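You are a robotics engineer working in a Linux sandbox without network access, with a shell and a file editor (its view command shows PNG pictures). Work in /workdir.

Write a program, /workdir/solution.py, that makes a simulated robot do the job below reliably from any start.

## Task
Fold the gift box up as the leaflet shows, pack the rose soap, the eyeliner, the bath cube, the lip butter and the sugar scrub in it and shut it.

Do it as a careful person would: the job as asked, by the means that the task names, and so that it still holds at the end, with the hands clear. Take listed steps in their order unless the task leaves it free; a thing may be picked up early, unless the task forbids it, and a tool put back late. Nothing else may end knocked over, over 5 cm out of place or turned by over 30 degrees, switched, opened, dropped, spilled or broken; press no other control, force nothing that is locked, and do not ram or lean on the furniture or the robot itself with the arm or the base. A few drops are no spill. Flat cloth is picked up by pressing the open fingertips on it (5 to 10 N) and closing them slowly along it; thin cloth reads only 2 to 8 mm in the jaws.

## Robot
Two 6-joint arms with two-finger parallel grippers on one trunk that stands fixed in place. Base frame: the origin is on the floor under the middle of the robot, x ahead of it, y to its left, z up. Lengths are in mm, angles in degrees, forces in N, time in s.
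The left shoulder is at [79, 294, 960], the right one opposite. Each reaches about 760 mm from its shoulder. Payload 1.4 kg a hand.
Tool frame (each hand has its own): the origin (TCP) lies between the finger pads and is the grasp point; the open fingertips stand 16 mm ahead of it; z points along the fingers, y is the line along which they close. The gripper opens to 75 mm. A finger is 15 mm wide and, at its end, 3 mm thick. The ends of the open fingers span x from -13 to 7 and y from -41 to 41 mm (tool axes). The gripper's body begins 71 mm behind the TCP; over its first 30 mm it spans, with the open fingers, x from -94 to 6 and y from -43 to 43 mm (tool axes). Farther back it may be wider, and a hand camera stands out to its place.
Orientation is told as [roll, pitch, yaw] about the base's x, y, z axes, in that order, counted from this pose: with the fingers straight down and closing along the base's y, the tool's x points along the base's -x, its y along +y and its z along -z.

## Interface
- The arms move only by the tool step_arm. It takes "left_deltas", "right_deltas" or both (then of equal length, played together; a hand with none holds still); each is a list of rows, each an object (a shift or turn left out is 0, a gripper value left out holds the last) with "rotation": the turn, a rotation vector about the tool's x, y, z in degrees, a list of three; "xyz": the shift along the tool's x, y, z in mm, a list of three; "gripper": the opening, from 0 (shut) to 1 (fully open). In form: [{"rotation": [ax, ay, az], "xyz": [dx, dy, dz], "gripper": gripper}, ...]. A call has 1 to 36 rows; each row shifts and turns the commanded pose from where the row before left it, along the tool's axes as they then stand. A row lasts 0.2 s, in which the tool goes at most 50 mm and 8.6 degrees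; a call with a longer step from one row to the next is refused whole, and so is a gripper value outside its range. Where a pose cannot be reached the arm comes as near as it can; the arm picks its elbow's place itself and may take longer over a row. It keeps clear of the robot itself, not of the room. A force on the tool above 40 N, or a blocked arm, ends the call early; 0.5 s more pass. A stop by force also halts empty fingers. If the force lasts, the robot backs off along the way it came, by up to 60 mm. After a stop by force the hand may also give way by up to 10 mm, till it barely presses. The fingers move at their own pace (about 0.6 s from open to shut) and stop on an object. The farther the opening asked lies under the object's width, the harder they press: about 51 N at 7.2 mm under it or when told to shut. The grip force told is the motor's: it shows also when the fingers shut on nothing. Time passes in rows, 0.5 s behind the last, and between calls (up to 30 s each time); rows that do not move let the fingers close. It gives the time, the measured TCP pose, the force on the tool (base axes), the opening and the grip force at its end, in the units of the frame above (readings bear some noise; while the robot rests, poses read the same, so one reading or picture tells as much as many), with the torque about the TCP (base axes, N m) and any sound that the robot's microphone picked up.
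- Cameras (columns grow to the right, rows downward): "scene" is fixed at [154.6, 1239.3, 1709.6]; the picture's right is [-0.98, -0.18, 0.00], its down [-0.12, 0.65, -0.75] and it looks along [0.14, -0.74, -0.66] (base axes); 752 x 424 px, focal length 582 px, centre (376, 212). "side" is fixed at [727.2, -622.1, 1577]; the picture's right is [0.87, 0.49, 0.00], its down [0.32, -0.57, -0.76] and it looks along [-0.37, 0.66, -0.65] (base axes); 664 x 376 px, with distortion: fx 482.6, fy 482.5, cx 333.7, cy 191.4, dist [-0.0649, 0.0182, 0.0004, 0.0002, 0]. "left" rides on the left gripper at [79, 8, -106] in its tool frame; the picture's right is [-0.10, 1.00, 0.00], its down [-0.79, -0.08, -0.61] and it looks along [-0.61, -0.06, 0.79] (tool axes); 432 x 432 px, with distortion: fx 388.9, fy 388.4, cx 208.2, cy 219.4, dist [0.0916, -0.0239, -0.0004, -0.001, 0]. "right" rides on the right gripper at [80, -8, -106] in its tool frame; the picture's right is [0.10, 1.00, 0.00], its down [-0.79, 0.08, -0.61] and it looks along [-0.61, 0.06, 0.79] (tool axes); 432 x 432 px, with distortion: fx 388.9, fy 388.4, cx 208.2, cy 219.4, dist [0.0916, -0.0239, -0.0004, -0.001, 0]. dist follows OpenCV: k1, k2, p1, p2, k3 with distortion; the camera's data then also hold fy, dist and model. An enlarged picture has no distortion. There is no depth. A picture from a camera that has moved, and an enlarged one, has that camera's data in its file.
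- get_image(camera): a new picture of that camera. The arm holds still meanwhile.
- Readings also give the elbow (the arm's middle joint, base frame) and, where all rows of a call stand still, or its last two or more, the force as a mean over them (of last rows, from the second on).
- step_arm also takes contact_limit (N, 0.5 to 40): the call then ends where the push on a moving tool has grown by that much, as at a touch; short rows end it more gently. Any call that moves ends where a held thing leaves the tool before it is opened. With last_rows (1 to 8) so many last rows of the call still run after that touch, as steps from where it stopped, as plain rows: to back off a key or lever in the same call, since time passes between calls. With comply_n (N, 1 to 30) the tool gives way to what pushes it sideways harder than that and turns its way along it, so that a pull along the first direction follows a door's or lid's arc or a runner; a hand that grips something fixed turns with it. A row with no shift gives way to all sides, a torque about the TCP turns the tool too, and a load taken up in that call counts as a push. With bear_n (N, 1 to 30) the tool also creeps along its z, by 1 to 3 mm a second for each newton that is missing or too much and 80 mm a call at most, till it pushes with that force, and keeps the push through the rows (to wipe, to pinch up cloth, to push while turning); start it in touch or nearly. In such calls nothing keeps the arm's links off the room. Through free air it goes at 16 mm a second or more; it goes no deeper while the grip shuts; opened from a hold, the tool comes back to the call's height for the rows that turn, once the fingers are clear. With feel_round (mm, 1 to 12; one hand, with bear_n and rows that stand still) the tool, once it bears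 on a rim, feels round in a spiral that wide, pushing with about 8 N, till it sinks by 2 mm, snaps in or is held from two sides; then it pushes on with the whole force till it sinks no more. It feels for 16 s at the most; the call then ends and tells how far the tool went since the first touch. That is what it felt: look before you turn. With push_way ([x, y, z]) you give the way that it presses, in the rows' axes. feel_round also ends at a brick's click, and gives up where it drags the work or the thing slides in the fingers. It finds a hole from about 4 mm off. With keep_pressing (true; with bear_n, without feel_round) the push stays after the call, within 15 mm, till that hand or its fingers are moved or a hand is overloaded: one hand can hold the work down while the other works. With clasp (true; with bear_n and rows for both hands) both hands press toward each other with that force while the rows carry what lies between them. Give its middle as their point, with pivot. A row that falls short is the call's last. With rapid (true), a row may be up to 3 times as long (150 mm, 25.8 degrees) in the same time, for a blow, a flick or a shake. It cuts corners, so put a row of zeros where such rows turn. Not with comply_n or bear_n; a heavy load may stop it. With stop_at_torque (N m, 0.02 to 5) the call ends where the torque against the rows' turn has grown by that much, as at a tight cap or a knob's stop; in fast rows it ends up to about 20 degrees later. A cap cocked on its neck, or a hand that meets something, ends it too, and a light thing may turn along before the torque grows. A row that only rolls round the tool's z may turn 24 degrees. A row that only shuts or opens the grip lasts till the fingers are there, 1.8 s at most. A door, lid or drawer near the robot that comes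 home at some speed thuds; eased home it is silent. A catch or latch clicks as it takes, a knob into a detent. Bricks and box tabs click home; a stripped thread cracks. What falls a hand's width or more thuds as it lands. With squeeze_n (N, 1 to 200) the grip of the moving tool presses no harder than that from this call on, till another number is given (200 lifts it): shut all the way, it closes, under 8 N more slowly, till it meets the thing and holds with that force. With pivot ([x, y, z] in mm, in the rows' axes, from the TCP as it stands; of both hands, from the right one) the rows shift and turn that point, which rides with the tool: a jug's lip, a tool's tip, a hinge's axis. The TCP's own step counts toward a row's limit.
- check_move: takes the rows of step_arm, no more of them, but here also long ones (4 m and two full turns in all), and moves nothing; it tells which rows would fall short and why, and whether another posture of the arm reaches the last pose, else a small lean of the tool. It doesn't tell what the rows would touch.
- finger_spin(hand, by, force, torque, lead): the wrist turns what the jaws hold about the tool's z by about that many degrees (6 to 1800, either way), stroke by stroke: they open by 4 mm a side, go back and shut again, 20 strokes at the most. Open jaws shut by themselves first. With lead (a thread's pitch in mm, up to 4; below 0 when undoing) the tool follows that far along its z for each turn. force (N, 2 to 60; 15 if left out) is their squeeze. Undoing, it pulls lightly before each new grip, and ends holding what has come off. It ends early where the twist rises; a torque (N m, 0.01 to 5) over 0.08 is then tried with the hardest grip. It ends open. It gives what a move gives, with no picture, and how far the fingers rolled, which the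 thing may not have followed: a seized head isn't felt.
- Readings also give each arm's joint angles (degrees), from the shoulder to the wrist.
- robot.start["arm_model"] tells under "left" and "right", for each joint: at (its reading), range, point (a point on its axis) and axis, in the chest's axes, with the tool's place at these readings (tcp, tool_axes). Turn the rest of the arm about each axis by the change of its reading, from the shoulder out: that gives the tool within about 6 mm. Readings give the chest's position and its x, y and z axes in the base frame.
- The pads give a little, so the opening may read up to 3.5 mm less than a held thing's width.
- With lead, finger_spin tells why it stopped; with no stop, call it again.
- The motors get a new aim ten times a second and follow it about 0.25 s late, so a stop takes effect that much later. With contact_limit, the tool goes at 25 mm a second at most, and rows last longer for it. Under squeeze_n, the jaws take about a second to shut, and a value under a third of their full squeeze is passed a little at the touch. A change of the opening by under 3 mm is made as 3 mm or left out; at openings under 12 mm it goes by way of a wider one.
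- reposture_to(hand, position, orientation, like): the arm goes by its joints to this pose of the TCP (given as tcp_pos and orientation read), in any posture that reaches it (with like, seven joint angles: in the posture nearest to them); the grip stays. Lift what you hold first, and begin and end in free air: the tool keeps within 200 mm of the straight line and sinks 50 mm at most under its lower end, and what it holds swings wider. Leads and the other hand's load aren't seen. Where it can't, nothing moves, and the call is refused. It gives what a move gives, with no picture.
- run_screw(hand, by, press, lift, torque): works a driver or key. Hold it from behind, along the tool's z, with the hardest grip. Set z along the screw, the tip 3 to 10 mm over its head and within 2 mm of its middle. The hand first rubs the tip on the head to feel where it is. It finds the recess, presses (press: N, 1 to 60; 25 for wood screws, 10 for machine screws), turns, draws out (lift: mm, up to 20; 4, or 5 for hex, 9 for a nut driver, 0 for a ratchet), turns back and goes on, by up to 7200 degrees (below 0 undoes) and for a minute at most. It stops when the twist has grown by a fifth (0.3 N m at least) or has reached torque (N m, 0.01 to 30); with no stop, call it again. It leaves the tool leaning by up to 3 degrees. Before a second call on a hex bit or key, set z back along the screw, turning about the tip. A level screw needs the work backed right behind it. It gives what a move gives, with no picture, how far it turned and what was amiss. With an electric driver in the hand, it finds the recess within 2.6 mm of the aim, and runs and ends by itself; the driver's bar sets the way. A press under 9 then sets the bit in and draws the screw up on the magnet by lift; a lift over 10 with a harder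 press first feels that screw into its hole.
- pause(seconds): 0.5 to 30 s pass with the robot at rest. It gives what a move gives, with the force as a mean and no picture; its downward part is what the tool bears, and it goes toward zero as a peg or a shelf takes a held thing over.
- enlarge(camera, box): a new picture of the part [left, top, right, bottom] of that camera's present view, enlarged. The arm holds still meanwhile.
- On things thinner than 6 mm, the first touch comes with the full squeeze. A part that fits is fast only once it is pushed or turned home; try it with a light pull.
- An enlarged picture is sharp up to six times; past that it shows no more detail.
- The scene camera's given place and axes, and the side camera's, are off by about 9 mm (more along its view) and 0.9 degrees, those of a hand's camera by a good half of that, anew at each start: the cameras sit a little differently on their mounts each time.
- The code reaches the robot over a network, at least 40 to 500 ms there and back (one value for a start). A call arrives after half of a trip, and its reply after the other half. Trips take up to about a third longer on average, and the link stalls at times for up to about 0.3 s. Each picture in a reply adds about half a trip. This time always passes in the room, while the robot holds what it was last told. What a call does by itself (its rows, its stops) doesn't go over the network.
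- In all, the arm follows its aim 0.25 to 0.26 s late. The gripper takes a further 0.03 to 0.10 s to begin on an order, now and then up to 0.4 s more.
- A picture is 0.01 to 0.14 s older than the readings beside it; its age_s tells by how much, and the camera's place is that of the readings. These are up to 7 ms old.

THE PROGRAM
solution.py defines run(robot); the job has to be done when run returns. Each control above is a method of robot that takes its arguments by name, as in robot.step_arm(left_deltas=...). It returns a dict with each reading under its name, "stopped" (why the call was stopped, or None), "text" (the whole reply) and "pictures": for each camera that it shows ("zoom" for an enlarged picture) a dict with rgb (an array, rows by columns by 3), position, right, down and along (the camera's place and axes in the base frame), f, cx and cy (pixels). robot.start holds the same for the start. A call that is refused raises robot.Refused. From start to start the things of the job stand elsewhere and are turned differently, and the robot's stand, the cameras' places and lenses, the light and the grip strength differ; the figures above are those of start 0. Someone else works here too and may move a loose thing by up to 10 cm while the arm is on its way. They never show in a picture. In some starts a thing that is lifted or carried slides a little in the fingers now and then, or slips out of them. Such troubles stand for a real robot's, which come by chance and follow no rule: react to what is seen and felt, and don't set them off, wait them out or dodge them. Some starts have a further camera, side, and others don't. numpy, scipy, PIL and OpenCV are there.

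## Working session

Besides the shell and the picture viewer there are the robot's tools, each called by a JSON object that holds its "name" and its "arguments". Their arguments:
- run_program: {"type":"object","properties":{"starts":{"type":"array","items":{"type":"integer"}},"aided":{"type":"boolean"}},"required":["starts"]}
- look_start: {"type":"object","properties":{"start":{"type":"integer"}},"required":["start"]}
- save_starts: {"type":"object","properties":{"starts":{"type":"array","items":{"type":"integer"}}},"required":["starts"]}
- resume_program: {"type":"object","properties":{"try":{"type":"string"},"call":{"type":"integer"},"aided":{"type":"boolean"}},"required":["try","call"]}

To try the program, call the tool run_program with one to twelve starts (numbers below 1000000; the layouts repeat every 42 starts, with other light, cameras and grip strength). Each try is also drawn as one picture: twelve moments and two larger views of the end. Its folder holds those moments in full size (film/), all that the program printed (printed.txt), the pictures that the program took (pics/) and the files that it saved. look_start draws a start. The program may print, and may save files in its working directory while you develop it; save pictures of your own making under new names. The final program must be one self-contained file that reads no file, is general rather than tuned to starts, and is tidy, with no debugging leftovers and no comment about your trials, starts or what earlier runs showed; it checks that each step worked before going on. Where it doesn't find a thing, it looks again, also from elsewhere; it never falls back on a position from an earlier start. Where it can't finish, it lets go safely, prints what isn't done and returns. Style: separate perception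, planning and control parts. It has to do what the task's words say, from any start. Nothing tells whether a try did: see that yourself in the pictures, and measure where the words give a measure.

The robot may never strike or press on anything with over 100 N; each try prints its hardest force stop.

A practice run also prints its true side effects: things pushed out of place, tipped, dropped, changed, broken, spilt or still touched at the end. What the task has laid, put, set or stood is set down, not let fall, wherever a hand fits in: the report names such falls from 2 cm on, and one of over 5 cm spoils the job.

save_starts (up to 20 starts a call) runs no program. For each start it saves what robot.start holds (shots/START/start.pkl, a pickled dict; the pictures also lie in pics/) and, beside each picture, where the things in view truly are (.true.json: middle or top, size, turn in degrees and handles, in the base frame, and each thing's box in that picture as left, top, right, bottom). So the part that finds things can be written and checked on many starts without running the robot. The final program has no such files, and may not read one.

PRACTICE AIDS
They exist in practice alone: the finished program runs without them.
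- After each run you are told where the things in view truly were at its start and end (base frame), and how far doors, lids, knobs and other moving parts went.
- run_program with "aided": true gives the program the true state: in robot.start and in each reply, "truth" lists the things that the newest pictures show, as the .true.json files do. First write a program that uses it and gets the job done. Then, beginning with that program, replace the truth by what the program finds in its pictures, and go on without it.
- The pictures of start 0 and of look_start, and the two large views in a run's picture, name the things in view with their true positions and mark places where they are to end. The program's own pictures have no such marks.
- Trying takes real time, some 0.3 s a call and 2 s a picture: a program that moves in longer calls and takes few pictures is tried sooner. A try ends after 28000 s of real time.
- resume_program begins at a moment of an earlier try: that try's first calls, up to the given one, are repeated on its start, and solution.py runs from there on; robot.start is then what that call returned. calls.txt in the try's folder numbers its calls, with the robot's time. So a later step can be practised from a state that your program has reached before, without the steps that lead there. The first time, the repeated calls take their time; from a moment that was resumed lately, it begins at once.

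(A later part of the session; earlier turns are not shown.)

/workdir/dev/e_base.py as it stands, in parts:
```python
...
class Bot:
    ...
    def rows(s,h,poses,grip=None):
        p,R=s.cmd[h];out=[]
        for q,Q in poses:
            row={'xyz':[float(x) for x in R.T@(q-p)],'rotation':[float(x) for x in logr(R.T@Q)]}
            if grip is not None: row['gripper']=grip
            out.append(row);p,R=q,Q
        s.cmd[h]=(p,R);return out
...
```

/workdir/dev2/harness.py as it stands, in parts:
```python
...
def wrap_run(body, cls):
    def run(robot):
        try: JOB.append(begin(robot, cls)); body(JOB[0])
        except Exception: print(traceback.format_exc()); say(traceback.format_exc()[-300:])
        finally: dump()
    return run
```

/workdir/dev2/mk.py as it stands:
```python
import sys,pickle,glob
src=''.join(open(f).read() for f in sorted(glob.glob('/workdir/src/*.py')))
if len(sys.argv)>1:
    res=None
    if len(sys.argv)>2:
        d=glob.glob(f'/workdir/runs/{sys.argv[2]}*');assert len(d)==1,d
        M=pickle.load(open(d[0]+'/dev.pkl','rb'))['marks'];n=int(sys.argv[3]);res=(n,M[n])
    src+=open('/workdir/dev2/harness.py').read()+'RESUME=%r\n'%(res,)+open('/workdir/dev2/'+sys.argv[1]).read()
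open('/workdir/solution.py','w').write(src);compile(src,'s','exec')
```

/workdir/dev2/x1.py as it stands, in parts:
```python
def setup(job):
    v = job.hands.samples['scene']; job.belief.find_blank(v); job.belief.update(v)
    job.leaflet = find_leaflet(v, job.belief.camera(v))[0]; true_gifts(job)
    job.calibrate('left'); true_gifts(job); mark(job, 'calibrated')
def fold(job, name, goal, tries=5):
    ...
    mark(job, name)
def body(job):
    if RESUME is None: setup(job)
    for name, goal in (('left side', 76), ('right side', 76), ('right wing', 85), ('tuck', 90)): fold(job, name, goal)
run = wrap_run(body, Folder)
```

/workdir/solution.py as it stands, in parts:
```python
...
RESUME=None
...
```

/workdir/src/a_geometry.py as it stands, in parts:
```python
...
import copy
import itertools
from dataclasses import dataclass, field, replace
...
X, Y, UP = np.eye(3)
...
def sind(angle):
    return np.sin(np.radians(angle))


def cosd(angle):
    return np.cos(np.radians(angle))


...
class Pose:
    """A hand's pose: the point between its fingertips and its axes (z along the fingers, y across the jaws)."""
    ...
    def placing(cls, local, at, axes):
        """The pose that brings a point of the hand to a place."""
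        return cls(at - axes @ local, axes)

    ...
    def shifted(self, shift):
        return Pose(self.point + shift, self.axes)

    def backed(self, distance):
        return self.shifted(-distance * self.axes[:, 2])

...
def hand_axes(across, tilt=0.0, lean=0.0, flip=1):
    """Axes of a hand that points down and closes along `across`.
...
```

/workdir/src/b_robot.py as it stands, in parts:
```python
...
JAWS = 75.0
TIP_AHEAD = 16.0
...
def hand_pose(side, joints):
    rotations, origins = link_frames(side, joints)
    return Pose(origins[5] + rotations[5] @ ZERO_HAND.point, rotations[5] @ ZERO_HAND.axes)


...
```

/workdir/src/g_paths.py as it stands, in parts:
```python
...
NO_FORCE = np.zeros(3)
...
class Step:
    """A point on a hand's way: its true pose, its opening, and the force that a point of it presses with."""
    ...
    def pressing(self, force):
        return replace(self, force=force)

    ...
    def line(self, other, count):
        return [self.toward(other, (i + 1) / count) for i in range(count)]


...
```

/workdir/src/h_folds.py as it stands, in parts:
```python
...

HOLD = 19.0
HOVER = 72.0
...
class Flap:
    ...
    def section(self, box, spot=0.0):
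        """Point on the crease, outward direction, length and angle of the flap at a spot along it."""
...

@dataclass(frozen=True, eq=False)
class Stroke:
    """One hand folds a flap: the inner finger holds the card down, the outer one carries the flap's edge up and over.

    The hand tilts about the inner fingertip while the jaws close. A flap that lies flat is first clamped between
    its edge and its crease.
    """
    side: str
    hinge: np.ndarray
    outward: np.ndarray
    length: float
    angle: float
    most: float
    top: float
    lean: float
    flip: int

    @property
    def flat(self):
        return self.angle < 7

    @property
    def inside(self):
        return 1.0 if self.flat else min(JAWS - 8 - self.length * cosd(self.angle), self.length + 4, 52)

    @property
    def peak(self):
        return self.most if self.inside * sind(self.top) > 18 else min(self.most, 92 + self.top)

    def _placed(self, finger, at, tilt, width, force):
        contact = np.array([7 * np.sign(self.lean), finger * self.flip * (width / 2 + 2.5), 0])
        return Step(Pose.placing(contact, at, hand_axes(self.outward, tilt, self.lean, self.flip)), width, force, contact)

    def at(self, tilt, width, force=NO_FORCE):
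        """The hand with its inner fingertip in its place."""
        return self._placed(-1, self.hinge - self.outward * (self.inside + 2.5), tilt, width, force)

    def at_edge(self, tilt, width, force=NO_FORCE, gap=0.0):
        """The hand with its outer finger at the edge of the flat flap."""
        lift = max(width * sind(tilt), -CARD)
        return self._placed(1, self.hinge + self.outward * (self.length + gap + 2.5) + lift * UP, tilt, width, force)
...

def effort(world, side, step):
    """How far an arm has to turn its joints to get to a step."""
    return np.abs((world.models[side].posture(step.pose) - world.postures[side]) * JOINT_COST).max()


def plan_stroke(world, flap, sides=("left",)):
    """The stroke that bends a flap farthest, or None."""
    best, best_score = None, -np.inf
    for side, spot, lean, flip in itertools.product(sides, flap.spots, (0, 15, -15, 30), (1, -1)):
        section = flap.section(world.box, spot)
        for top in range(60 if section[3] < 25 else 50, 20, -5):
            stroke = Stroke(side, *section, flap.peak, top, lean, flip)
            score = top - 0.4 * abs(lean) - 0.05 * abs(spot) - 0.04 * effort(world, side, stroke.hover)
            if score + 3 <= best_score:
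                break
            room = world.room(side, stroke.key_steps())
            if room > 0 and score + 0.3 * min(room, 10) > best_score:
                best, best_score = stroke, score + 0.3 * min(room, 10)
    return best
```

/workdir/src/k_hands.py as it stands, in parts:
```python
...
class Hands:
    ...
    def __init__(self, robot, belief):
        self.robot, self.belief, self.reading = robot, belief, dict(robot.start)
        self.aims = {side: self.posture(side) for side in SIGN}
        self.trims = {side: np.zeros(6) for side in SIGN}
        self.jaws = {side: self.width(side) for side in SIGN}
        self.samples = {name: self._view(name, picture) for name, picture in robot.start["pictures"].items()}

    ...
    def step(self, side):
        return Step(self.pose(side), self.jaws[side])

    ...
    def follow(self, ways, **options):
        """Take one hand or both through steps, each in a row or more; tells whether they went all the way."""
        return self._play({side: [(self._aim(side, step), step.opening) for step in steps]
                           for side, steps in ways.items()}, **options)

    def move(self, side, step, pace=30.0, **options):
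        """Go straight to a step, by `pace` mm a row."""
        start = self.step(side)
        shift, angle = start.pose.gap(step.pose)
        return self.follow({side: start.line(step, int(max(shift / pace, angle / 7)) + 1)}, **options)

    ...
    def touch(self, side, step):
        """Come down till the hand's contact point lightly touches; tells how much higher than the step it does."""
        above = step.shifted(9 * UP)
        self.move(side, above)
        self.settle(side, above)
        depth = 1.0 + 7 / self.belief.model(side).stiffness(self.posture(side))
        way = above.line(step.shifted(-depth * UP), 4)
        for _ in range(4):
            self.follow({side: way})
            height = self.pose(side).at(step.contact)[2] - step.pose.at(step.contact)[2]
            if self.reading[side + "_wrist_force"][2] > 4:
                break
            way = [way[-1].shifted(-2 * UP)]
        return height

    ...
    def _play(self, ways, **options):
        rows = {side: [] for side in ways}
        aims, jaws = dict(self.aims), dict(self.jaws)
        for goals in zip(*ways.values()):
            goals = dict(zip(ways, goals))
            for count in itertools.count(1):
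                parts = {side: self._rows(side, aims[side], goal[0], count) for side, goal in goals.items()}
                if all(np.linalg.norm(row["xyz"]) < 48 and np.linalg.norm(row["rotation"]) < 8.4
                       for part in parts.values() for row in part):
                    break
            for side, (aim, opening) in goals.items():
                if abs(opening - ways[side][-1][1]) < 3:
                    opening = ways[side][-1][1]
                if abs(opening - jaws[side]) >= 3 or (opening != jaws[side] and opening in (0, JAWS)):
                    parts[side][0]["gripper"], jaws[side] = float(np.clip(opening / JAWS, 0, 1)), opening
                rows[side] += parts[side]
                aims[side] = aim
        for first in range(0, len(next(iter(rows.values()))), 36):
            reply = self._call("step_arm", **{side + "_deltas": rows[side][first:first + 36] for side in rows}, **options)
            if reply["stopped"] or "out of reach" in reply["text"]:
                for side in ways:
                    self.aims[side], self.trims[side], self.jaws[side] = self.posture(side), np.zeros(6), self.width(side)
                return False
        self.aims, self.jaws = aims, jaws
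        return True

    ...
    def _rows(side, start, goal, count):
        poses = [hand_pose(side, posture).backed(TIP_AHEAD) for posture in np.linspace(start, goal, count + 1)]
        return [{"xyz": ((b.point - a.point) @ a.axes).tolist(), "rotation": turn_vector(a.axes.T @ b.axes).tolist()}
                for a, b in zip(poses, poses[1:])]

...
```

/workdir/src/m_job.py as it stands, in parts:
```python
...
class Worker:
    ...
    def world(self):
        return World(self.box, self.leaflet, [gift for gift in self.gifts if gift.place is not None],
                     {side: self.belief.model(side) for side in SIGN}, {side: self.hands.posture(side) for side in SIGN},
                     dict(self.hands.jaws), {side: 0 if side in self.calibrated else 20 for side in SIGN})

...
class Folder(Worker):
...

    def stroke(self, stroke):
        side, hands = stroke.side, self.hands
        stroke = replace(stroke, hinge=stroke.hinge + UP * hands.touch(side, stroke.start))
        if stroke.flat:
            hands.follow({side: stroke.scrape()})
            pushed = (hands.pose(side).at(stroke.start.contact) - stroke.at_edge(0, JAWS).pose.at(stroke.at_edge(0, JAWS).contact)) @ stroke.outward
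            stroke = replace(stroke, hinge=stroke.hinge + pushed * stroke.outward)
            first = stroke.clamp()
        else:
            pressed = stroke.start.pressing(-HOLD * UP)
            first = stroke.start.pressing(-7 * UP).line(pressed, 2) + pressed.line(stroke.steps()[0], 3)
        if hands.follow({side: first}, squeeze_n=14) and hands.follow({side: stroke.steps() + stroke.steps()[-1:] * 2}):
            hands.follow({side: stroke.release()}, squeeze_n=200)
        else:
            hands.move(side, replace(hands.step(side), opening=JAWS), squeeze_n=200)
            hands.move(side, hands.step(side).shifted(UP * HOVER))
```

```bash
cd /workdir
python3 - <<'E'
p='/workdir/src/h_folds.py';s=open(p).read()
a=s.index('@dataclass(frozen=True, eq=False)\nclass Stroke');b=s.index('def effort')
s=s[:a]+'''@dataclass(frozen=True, eq=False)
class Stroke:
    """One hand folds a flap: the inner finger holds the card down, the outer one carries the flap's edge up and over.

    The hand tilts about the inner fingertip, which stands `inside` the crease, while the jaws close.
    """
    side: str
    hinge: np.ndarray
    outward: np.ndarray
    length: float
    angle: float
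    inside: float
    most: float
    top: float
    lean: float
    flip: int

    @property
    def low(self):
        return self.angle < 7

    @property
    def first(self):
        """The tilt at the start: for a flap that lies low, the outer fingertip is down on the table."""
        return -2.3 if self.low else 0.0

    @property
    def peak(self):
        return self.most if self.inside * sind(self.top) > 18 else min(self.most, 92 + self.top)

    def at(self, tilt, width, force=NO_FORCE):
        contact = np.array([7 * np.sign(self.lean), -self.flip * (width / 2 + 2.5), 0])
        anchor = self.hinge - self.outward * (self.inside + 2.5)
        return Step(Pose.placing(contact, anchor, hand_axes(self.outward, tilt, self.lean, self.flip)), width, force, contact)

    @property
    def start(self):
        return self.at(self.first, JAWS)

    @property
    def hover(self):
        return self.start.shifted(UP * HOVER)

    def width(self, tilt, angle):
        """The jaws' width at which the outer finger holds the flap at an angle."""
        if angle - tilt <= 90:
            return self.inside * cosd(tilt) + self.length * cosd(angle - tilt) + 1.5 * sind(angle - tilt) - 3 * sind(tilt)
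        return (self.inside * sind(angle) + 1.5) / sind(angle - tilt)

    def carried(self, tilt):
        """The flap's angle while its edge sticks to the outer pad."""
        return tilt + np.degrees(np.arcsin(min(sind(self.angle) + self.inside * sind(tilt) / self.length, 0.8)))

    def bends(self):
        """Tilt of the hand and angle of the flap along the stroke."""
        tilts = np.r_[[0, 3, 6, 10, 14] * self.low, np.linspace(18 * self.low, self.top, int(self.top / 6) + 2 - 3 * self.low)]
        way = [(tilt, max(self.carried(tilt), self.angle)) for tilt in tilts if self.carried(tilt) < self.peak]
        if way[-1][1] - way[-1][0] > 20:
            radius = 0.72 * self.length
            for angle in np.linspace(way[-1][1], self.peak, int((self.peak - way[-1][1]) / 7) + 2)[1:]:
                tilt = np.degrees(np.arctan2(radius * sind(angle), self.inside + radius * cosd(angle)))
                way.append((min(self.top, tilt) if angle > 130 else self.top, angle))
        return way

    def steps(self):
        steps = [self.at(tilt, self.width(tilt, angle), -HOLD * UP - 4 * self.outward * (angle > 100)) for tilt, angle in self.bends()]
        return [replace(step, opening=max(step.opening - (self.inside + 12 if self.low else 6), 0)) for step in steps]

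    def release(self):
        tilt = self.bends()[-1][0]
        opened = self.at(tilt, JAWS)
        return (self.steps()[-1].line(opened.pressing(-7 * UP), 4) + [opened]
                + opened.line(self.at(tilt / 2, JAWS).shifted(UP * HOVER / 2), 4) + [self.hover])

    def key_steps(self):
        return [self.hover, self.start.pressing(-HOLD * UP), self.at(self.top, JAWS),
                self.at(self.top, self.width(self.top, self.peak), -HOLD * UP)]


'''+s[b:]
s=s.replace('''        section = flap.section(world.box, spot)
        for top in range(60 if section[3] < 25 else 50, 20, -5):
            stroke = Stroke(side, *section, flap.peak, top, lean, flip)''','''        hinge, outward, length, angle = flap.section(world.box, spot)
        inside = min(JAWS - 7 - length * cosd(angle), length + 4, 52)
        for top in range(60 if angle < 25 else 50, 20, -5):
            stroke = Stroke(side, hinge, outward, length, angle, inside, flap.peak, top, lean, flip)''').replace('HOLD = 19.0','HOLD = 20.0\nSQUEEZE = 11.0')
open(p,'w').write(s)
p='/workdir/src/m_job.py';s=open(p).read()
s=s[:s.index('    def stroke(')]+'''    def stroke(self, stroke):
        side, hands = stroke.side, self.hands
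        stroke = replace(stroke, hinge=stroke.hinge + UP * hands.touch(side, stroke.start))
        pressed = stroke.start.pressing(-HOLD * UP)
        way = stroke.start.pressing(-7 * UP).line(pressed, 2) + [pressed]
        if stroke.low:
            hands.follow({side: way + [replace(pressed, opening=stroke.length - 6)]}, squeeze_n=SQUEEZE)
            stroke = replace(stroke, inside=max(hands.width(side) + 1 - stroke.length, 0))
            way = []
        else:
            way += pressed.line(stroke.steps()[0], 3)
        if hands.insist({side: way + stroke.steps() + stroke.steps()[-1:] * 2}, squeeze_n=SQUEEZE if stroke.low else 15):
            hands.insist({side: stroke.release()}, squeeze_n=200)
        else:
            hands.move(side, replace(hands.step(side), opening=JAWS), squeeze_n=200)
            hands.move(side, hands.step(side).shifted(UP * HOVER))
'''
open(p,'w').write(s)
p='/workdir/src/k_hands.py';s=open(p).read()
s=s.replace("depth = 1.0 + 7 /","depth = 0.5 + 5 /")
s=s.replace('''    def move(self''','''    def insist(self, ways, **options):
        """Like follow, but it goes on where the robot stops because the card has slid in the jaws."""
        while not self.follow(ways, **options):
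            if "left the tool" not in str(self.reading["stopped"]):
                return False
            ways = {side: steps[min(self.progress, len(steps) - 1):] for side, steps in ways.items()}
        return True

    def move(self''')
s=s.replace('''        rows = {side: [] for side in ways}
''','''        rows, ends = {side: [] for side in ways}, []
''').replace('''                aims[side] = aim
        for first in range(0, len(next(iter(rows.values()))), 36):''','''                aims[side] = aim
            ends.append(len(rows[side]))
        for first in range(0, ends[-1], 36):''').replace('''                return False
        self.aims''','''                row = re.search(r"in row (\\d+)", str(reply["stopped"]))
                self.progress = np.searchsorted(ends, first + int(row[1]) if row else ends[-1])
                return False
        self.aims''').replace("        self.samples =","        self.progress = 0\n        self.samples =")
s=s.replace('''        poses = [hand_pose(side, posture).backed(TIP_AHEAD) for posture in np.linspace(start, goal, count + 1)]
''','''        if np.array_equal(start, goal):
            return [{"xyz": [0.0] * 3, "rotation": [0.0] * 3} for _ in range(count)]
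        poses = [hand_pose(side, posture).backed(TIP_AHEAD) for posture in np.linspace(start, goal, count + 1)]
''')
open(p,'w').write(s)
E
sed -i 's/^import itertools/import itertools\nimport re/' src/a_geometry.py
python3 - <<'E'
p='/workdir/dev2/x1.py';s=open(p).read()
s=s[:s.index('def body')]
open('/workdir/dev2/common.py','w').write(s)
open('/workdir/dev2/x2.py','w').write('''
def body(job):
    if RESUME is None: setup(job)
    for name in ('left side', 'right side', 'inner', 'left wing', 'right wing', 'tuck'): fold(job, name, 15, 2)
run = wrap_run(body, Folder)
''')
p='/workdir/dev2/mk.py';s=open(p).read().replace("+open('/workdir/dev2/'+sys.argv[1])","+open('/workdir/dev2/common.py').read()+open('/workdir/dev2/'+sys.argv[1])");open(p,'w').write(s)
E
cat > tmp/lg.sh <<'E'
#!/bin/bash
# tmp/lg.sh runprefix [grep -v pattern]
for d in /workdir/runs/$1*; do echo "== $(basename $d)"; grep -v -E "${2:-move #|look #}" $d/log.txt | sed -E 's/ \| [0-9]*,[0-9]*,[-0-9]*/|/; s/ +/ /g' | cut -c1-125; done
E
chmod +x tmp/lg.sh; python3 dev2/mk.py x2.py && python3 tmp/fake.py 18 && head -9 tmp/log.txt
```

```text
~~~~~~~~^^
  File "/workdir/solution.py", line 1174, in bends
    tilts = np.r_[[0, 3, 6, 10, 14] * self.low, np.linspace(18 * self.low, self.top, int(self.top / 6) + 2 - 3 * self.low)]
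                  ~~~~~~~~~~~~~~~~~~^~~~~~~~~~
TypeError: can't multiply sequence by non-int of type 'numpy.bool'

  look #0 scene 1.00 [-1.6 -5.1 -0.1] 
MARK calibrated 5 t7 385,137,7 
Traceback (most recent call last):
  File "/workdir/solution.py", line 1514, in run
    try: JOB.append(begin(robot, cls)); body(JOB[0])
                                        ~~~~^^^^^^^^
  File "/workdir/solution.py", line 1539, in body
    for name in ('left side', 'right side', 'inner', 'left wing', 'right wing', 'tuck'): fold(job, name, 15, 2)
                                                                                         ~~~~^^^^^^^^^^^^^^^^^^
```

{"name": "run_program", "arguments": {"starts": [18,15,25], "aided": true}}

```text
start 18: the program ran to its end; ended at 22 s after 12 calls; force stops 0; side effects: none; picture: runs/025_start18/film.png
truly, at the start (base frame, mm): gift box middle [385.0, 137.0, 741.0], turned 7.0 degrees; rose soap middle [220.0, -183.0, 750.0], turned 49.0 degrees; gift box inside top [385.0, 138.0, 743.0], turned 7.0 degrees; eyeliner middle [393.0, -234.0, 749.0], turned 74.0 degrees; bath cube middle [443.0, -151.0, 750.0], turned 73.0 degrees; lip butter middle [270.0, -301.0, 749.0], turned -22.0 degrees; sugar scrub middle [377.0, -125.0, 750.0], turned -86.0 degrees; gift box left front ear middle [292.0, 11.0, 741.0], turned to -0.0 degrees (shut 90.0, open 0.0); gift box left side middle [278.0, 123.0, 741.0], turned to -0.0 degrees (shut 90.0, open 0.0); gift box front wall middle [399.0, 24.0, 741.0], turned to -0.0 degrees (shut 90.0, open 0.0); gift box wall top middle [403.0, -5.0, 741.0], turned to -0.0 degrees (shut 90.0, open 0.0); gift box inner wall middle [407.0, -35.0, 741.0], turned to -0.0 degrees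 (shut 90.0, open 0.0); gift box left back ear middle [264.0, 235.0, 741.0], turned to 0.0 degrees (shut 90.0, open 0.0); gift box right front ear middle [506.0, 39.0, 741.0], turned to -0.0 degrees (shut 90.0, open 0.0); gift box back wall middle [371.0, 249.0, 741.0], turned to -0.0 degrees (shut 90.0, open 0.0); gift box right side middle [492.0, 150.0, 741.0], turned to -0.0 degrees (shut 90.0, open 0.0)
truly, at the end (base frame, mm): gift box middle [385.0, 137.0, 741.0], turned 7.0 degrees; rose soap middle [220.0, -183.0, 750.0], turned 49.0 degrees; gift box inside top [385.0, 138.0, 743.0], turned 7.0 degrees; eyeliner middle [393.0, -234.0, 749.0], turned 74.0 degrees; bath cube middle [443.0, -151.0, 750.0], turned 73.0 degrees; lip butter middle [270.0, -301.0, 749.0], turned -22.0 degrees; sugar scrub middle [377.0, -125.0, 750.0], turned -86.0 degrees; gift box left side middle [278.0, 123.0, 741.0], turned to -0.0 degrees (shut 90.0, open 0.0); gift box left back ear middle [264.0, 235.0, 741.0], turned to 0.0 degrees (shut 90.0, open 0.0); gift box back wall middle [371.0, 249.0, 741.0], turned to -0.0 degrees (shut 90.0, open 0.0); gift box left front ear middle [292.0, 11.0, 741.0], turned to -0.0 degrees (shut 90.0, open 0.0); gift box front wall middle [399.0, 24.0, 741.0], turned to -0.0 degrees (shut 90.0, open 0.0); gift box left lid wing middle [260.0, 347.0, 741.0], turned to 0.0 degrees (shut 90.0, open 0.0); gift box wall top middle [403.0, -5.0, 741.0], turned to -0.0 degrees (shut 90.0, open 0.0); gift box lid middle [357.0, 356.0, 741.0], turned to 0.0 degrees (shut 90.0, open 0.0); gift box right side middle [492.0, 150.0, 741.0], turned to -0.0 degrees (shut 90.0, open 0.0)
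truly, parts that move: gift box left front ear turns from 90 (shut) to 0 (open) degrees: -0 at the start, -0 to -0 on the way, -0 at the end; gift box left side turns from 90 (shut) to 0 (open) degrees: -0 at the start, -0 to -0 on the way, -0 at the end; gift box front wall turns from 90 (shut) to 0 (open) degrees: -0 at the start, -0 to -0 on the way, -0 at the end; gift box wall top turns from 90 (shut) to 0 (open) degrees: -0 at the start, -0 to -0 on the way, -0 at the end; gift box inner wall turns from 90 (shut) to 0 (open) degrees: -0 at the start, -0 to -0 on the way, -0 at the end; gift box left back ear turns from 90 (shut) to 0 (open) degrees: 0 at the start, 0 to 0 on the way, 0 at the end; gift box right front ear turns from 90 (shut) to 0 (open) degrees: -0 at the start, -0 to -0 on the way, -0 at the end; gift box back wall turns from 90 (shut) to 0 (open) degrees: -0 at the start, -0 to -0 on the way, -0 at the end
         ~~~~~~~~^^
  File "solution.py", line 1174, in bends
    tilts = np.r_[[0, 3, 6, 10, 14] * self.low, np.linspace(18 * self.low, self.top, int(self.top / 6) + 2 - 3 * self.low)]
                  ~~~~~~~~~~~~~~~~~~^~~~~~~~~~
TypeError: can't multiply sequence by non-int of type 'numpy.bool'

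start 15: the program ran to its end; ended at 20 s after 12 calls; force stops 0; side effects: none; picture: runs/025_start15/film.png
truly, at the start (base frame, mm): gift box middle [384.0, 291.0, 741.0], turned 13.0 degrees; rose soap middle [316.0, 18.0, 750.0], turned 108.0 degrees; gift box inside top [384.0, 293.0, 743.0], turned 13.0 degrees; eyeliner middle [429.0, 28.0, 749.0], turned 93.0 degrees; bath cube middle [584.0, -106.0, 750.0], turned -43.0 degrees; lip butter middle [569.0, 66.0, 749.0], turned 31.0 degrees; sugar scrub middle [632.0, -24.0, 750.0], turned -46.0 degrees; gift box left front ear middle [304.0, 157.0, 741.0], turned to -0.0 degrees (shut 90.0, open 0.0); gift box left side middle [278.0, 267.0, 741.0], turned to -0.0 degrees (shut 90.0, open 0.0); gift box front wall middle [409.0, 181.0, 741.0], turned to -0.0 degrees (shut 90.0, open 0.0); gift box wall top middle [416.0, 152.0, 741.0], turned to -0.0 degrees (shut 90.0, open 0.0); gift box inner wall middle [423.0, 123.0, 741.0], turned to -0.0 degrees (shut 90.0, open 0.0); gift box right front ear middle [514.0, 206.0, 741.0], turned to -0.0 degrees (shut 90.0, open 0.0); gift box left back ear middle [253.0, 377.0, 741.0], turned to 0.0 degrees (shut 90.0, open 0.0); gift box right side middle [489.0, 316.0, 741.0], turned to -0.0 degrees (shut 90.0, open 0.0); gift box back wall middle [359.0, 402.0, 741.0], turned to -0.0 degrees (shut 90.0, open 0.0)
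truly, at the end (base frame, mm): gift box middle [384.0, 291.0, 741.0], turned 13.0 degrees; rose soap middle [316.0, 18.0, 750.0], turned 108.0 degrees; gift box inside top [384.0, 293.0, 743.0], turned 13.0 degrees; eyeliner middle [429.0, 28.0, 749.0], turned 93.0 degrees; bath cube middle [584.0, -106.0, 750.0], turned -43.0 degrees; lip butter middle [569.0, 66.0, 749.0], turned 31.0 degrees; sugar scrub middle [632.0, -24.0, 750.0], turned -46.0 degrees; gift box left side middle [278.0, 267.0, 741.0], turned to -0.0 degrees (shut 90.0, open 0.0); gift box left front ear middle [304.0, 157.0, 741.0], turned to -0.0 degrees (shut 90.0, open 0.0); gift box left back ear middle [253.0, 377.0, 741.0], turned to 0.0 degrees (shut 90.0, open 0.0); gift box front wall middle [409.0, 181.0, 741.0], turned to -0.0 degrees (shut 90.0, open 0.0); gift box back wall middle [359.0, 402.0, 741.0], turned to -0.0 degrees (shut 90.0, open 0.0); gift box wall top middle [416.0, 152.0, 741.0], turned to -0.0 degrees (shut 90.0, open 0.0); gift box inner wall middle [423.0, 123.0, 741.0], turned to -0.0 degrees (shut 90.0, open 0.0); gift box right side middle [489.0, 316.0, 741.0], turned to -0.0 degrees (shut 90.0, open 0.0); gift box left lid wing middle [238.0, 488.0, 741.0], turned to 0.0 degrees (shut 90.0, open 0.0)
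truly, parts that move: gift box left front ear turns from 90 (shut) to 0 (open) degrees: -0 at the start, -0 to -0 on the way, -0 at the end; gift box left side turns from 90 (shut) to 0 (open) degrees: -0 at the start, -0 to -0 on the way, -0 at the end; gift box front wall turns from 90 (shut) to 0 (open) degrees: -0 at the start, -0 to -0 on the way, -0 at the end; gift box wall top turns from 90 (shut) to 0 (open) degrees: -0 at the start, -0 to -0 on the way, -0 at the end; gift box inner wall turns from 90 (shut) to 0 (open) degrees: -0 at the start, -0 to -0 on the way, -0 at the end; gift box right front ear turns from 90 (shut) to 0 (open) degrees: -0 at the start, -0 to -0 on the way, -0 at the end; gift box left back ear turns from 90 (shut) to 0 (open) degrees: 0 at the start, 0 to 0 on the way, 0 at the end; gift box right side turns from 90 (shut) to 0 (open) degrees: -0 at the start, -0 to -0 on the way, -0 at the end
         ~~~~~~~~^^
  File "solution.py", line 1174, in bends
    tilts = np.r_[[0, 3, 6, 10, 14] * self.low, np.linspace(18 * self.low, self.top, int(self.top / 6) + 2 - 3 * self.low)]
                  ~~~~~~~~~~~~~~~~~~^~~~~~~~~~
TypeError: can't multiply sequence by non-int of type 'numpy.bool'

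start 25: the program ran to its end; ended at 16 s after 12 calls; force stops 0; side effects: none; picture: runs/025_start25/film.png
truly, at the start (base frame, mm): gift box middle [401.0, 240.0, 741.0], turned 8.0 degrees; rose soap middle [475.0, -130.0, 750.0], turned -96.0 degrees; gift box inside top [400.0, 241.0, 743.0], turned 8.0 degrees; eyeliner middle [336.0, -89.0, 749.0], turned -113.0 degrees; bath cube middle [533.0, 3.0, 750.0], turned 110.0 degrees; lip butter middle [653.0, -27.0, 749.0], turned 146.0 degrees; sugar scrub middle [591.0, -150.0, 750.0], turned 171.0 degrees; gift box left side middle [293.0, 225.0, 741.0], turned to -0.0 degrees (shut 90.0, open 0.0); gift box left front ear middle [309.0, 114.0, 741.0], turned to -0.0 degrees (shut 90.0, open 0.0); gift box front wall middle [416.0, 128.0, 741.0], turned to -0.0 degrees (shut 90.0, open 0.0); gift box wall top middle [420.0, 98.0, 741.0], turned to -0.0 degrees (shut 90.0, open 0.0); gift box inner wall middle [424.0, 69.0, 741.0], turned to -0.0 degrees (shut 90.0, open 0.0); gift box left back ear middle [278.0, 337.0, 741.0], turned to 0.0 degrees (shut 90.0, open 0.0); gift box back wall middle [385.0, 352.0, 741.0], turned to -0.0 degrees (shut 90.0, open 0.0); gift box right side middle [508.0, 255.0, 741.0], turned to -0.0 degrees (shut 90.0, open 0.0); gift box right front ear middle [523.0, 143.0, 741.0], turned to -0.0 degrees (shut 90.0, open 0.0)
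truly, at the end (base frame, mm): gift box middle [401.0, 240.0, 741.0], turned 8.0 degrees; rose soap middle [475.0, -130.0, 750.0], turned -96.0 degrees; gift box inside top [400.0, 241.0, 743.0], turned 8.0 degrees; eyeliner middle [336.0, -89.0, 749.0], turned -113.0 degrees; bath cube middle [533.0, 3.0, 750.0], turned 110.0 degrees; lip butter middle [653.0, -27.0, 749.0], turned 146.0 degrees; sugar scrub middle [591.0, -150.0, 750.0], turned 171.0 degrees; gift box left side middle [293.0, 225.0, 741.0], turned to -0.0 degrees (shut 90.0, open 0.0); gift box left front ear middle [309.0, 114.0, 741.0], turned to -0.0 degrees (shut 90.0, open 0.0); gift box left back ear middle [278.0, 337.0, 741.0], turned to 0.0 degrees (shut 90.0, open 0.0); gift box front wall middle [416.0, 128.0, 741.0], turned to -0.0 degrees (shut 90.0, open 0.0); gift box back wall middle [385.0, 352.0, 741.0], turned to -0.0 degrees (shut 90.0, open 0.0); gift box wall top middle [420.0, 98.0, 741.0], turned to -0.0 degrees (shut 90.0, open 0.0); gift box inner wall middle [424.0, 69.0, 741.0], turned to -0.0 degrees (shut 90.0, open 0.0); gift box right side middle [508.0, 255.0, 741.0], turned to -0.0 degrees (shut 90.0, open 0.0); gift box left lid wing middle [273.0, 449.0, 741.0], turned to 0.0 degrees (shut 90.0, open 0.0)
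truly, parts that move: gift box left side turns from 90 (shut) to 0 (open) degrees: -0 at the start, -0 to -0 on the way, -0 at the end; gift box left front ear turns from 90 (shut) to 0 (open) degrees: -0 at the start, -0 to -0 on the way, -0 at the end; gift box front wall turns from 90 (shut) to 0 (open) degrees: -0 at the start, -0 to -0 on the way, -0 at the end; gift box wall top turns from 90 (shut) to 0 (open) degrees: -0 at the start, -0 to -0 on the way, -0 at the end; gift box inner wall turns from 90 (shut) to 0 (open) degrees: -0 at the start, -0 to -0 on the way, -0 at the end; gift box left back ear turns from 90 (shut) to 0 (open) degrees: 0 at the start, 0 to 0 on the way, 0 at the end; gift box back wall turns from 90 (shut) to 0 (open) degrees: -0 at the start, -0 to -0 on the way, -0 at the end; gift box right side turns from 90 (shut) to 0 (open) degrees: -0 at the start, -0 to -0 on the way, -0 at the end
         ~~~~~~~~^^
  File "solution.py", line 1174, in bends
    tilts = np.r_[[0, 3, 6, 10, 14] * self.low, np.linspace(18 * self.low, self.top, int(self.top / 6) + 2 - 3 * self.low)]
                  ~~~~~~~~~~~~~~~~~~^~~~~~~~~~
TypeError: can't multiply sequence by non-int of type 'numpy.bool'
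```

```bash
cd /workdir; wc -l src/*.py dev2/*.py
```

```text
  200 src/a_geometry.py
  169 src/b_robot.py
  190 src/c_box.py
  198 src/d_views.py
  194 src/e_belief.py
  125 src/g_paths.py
  141 src/h_folds.py
  142 src/k_hands.py
   69 src/m_job.py
   17 dev2/common.py
   89 dev2/harness.py
    9 dev2/mk.py
   21 dev2/x1.py
    5 dev2/x2.py
 1569 total
```

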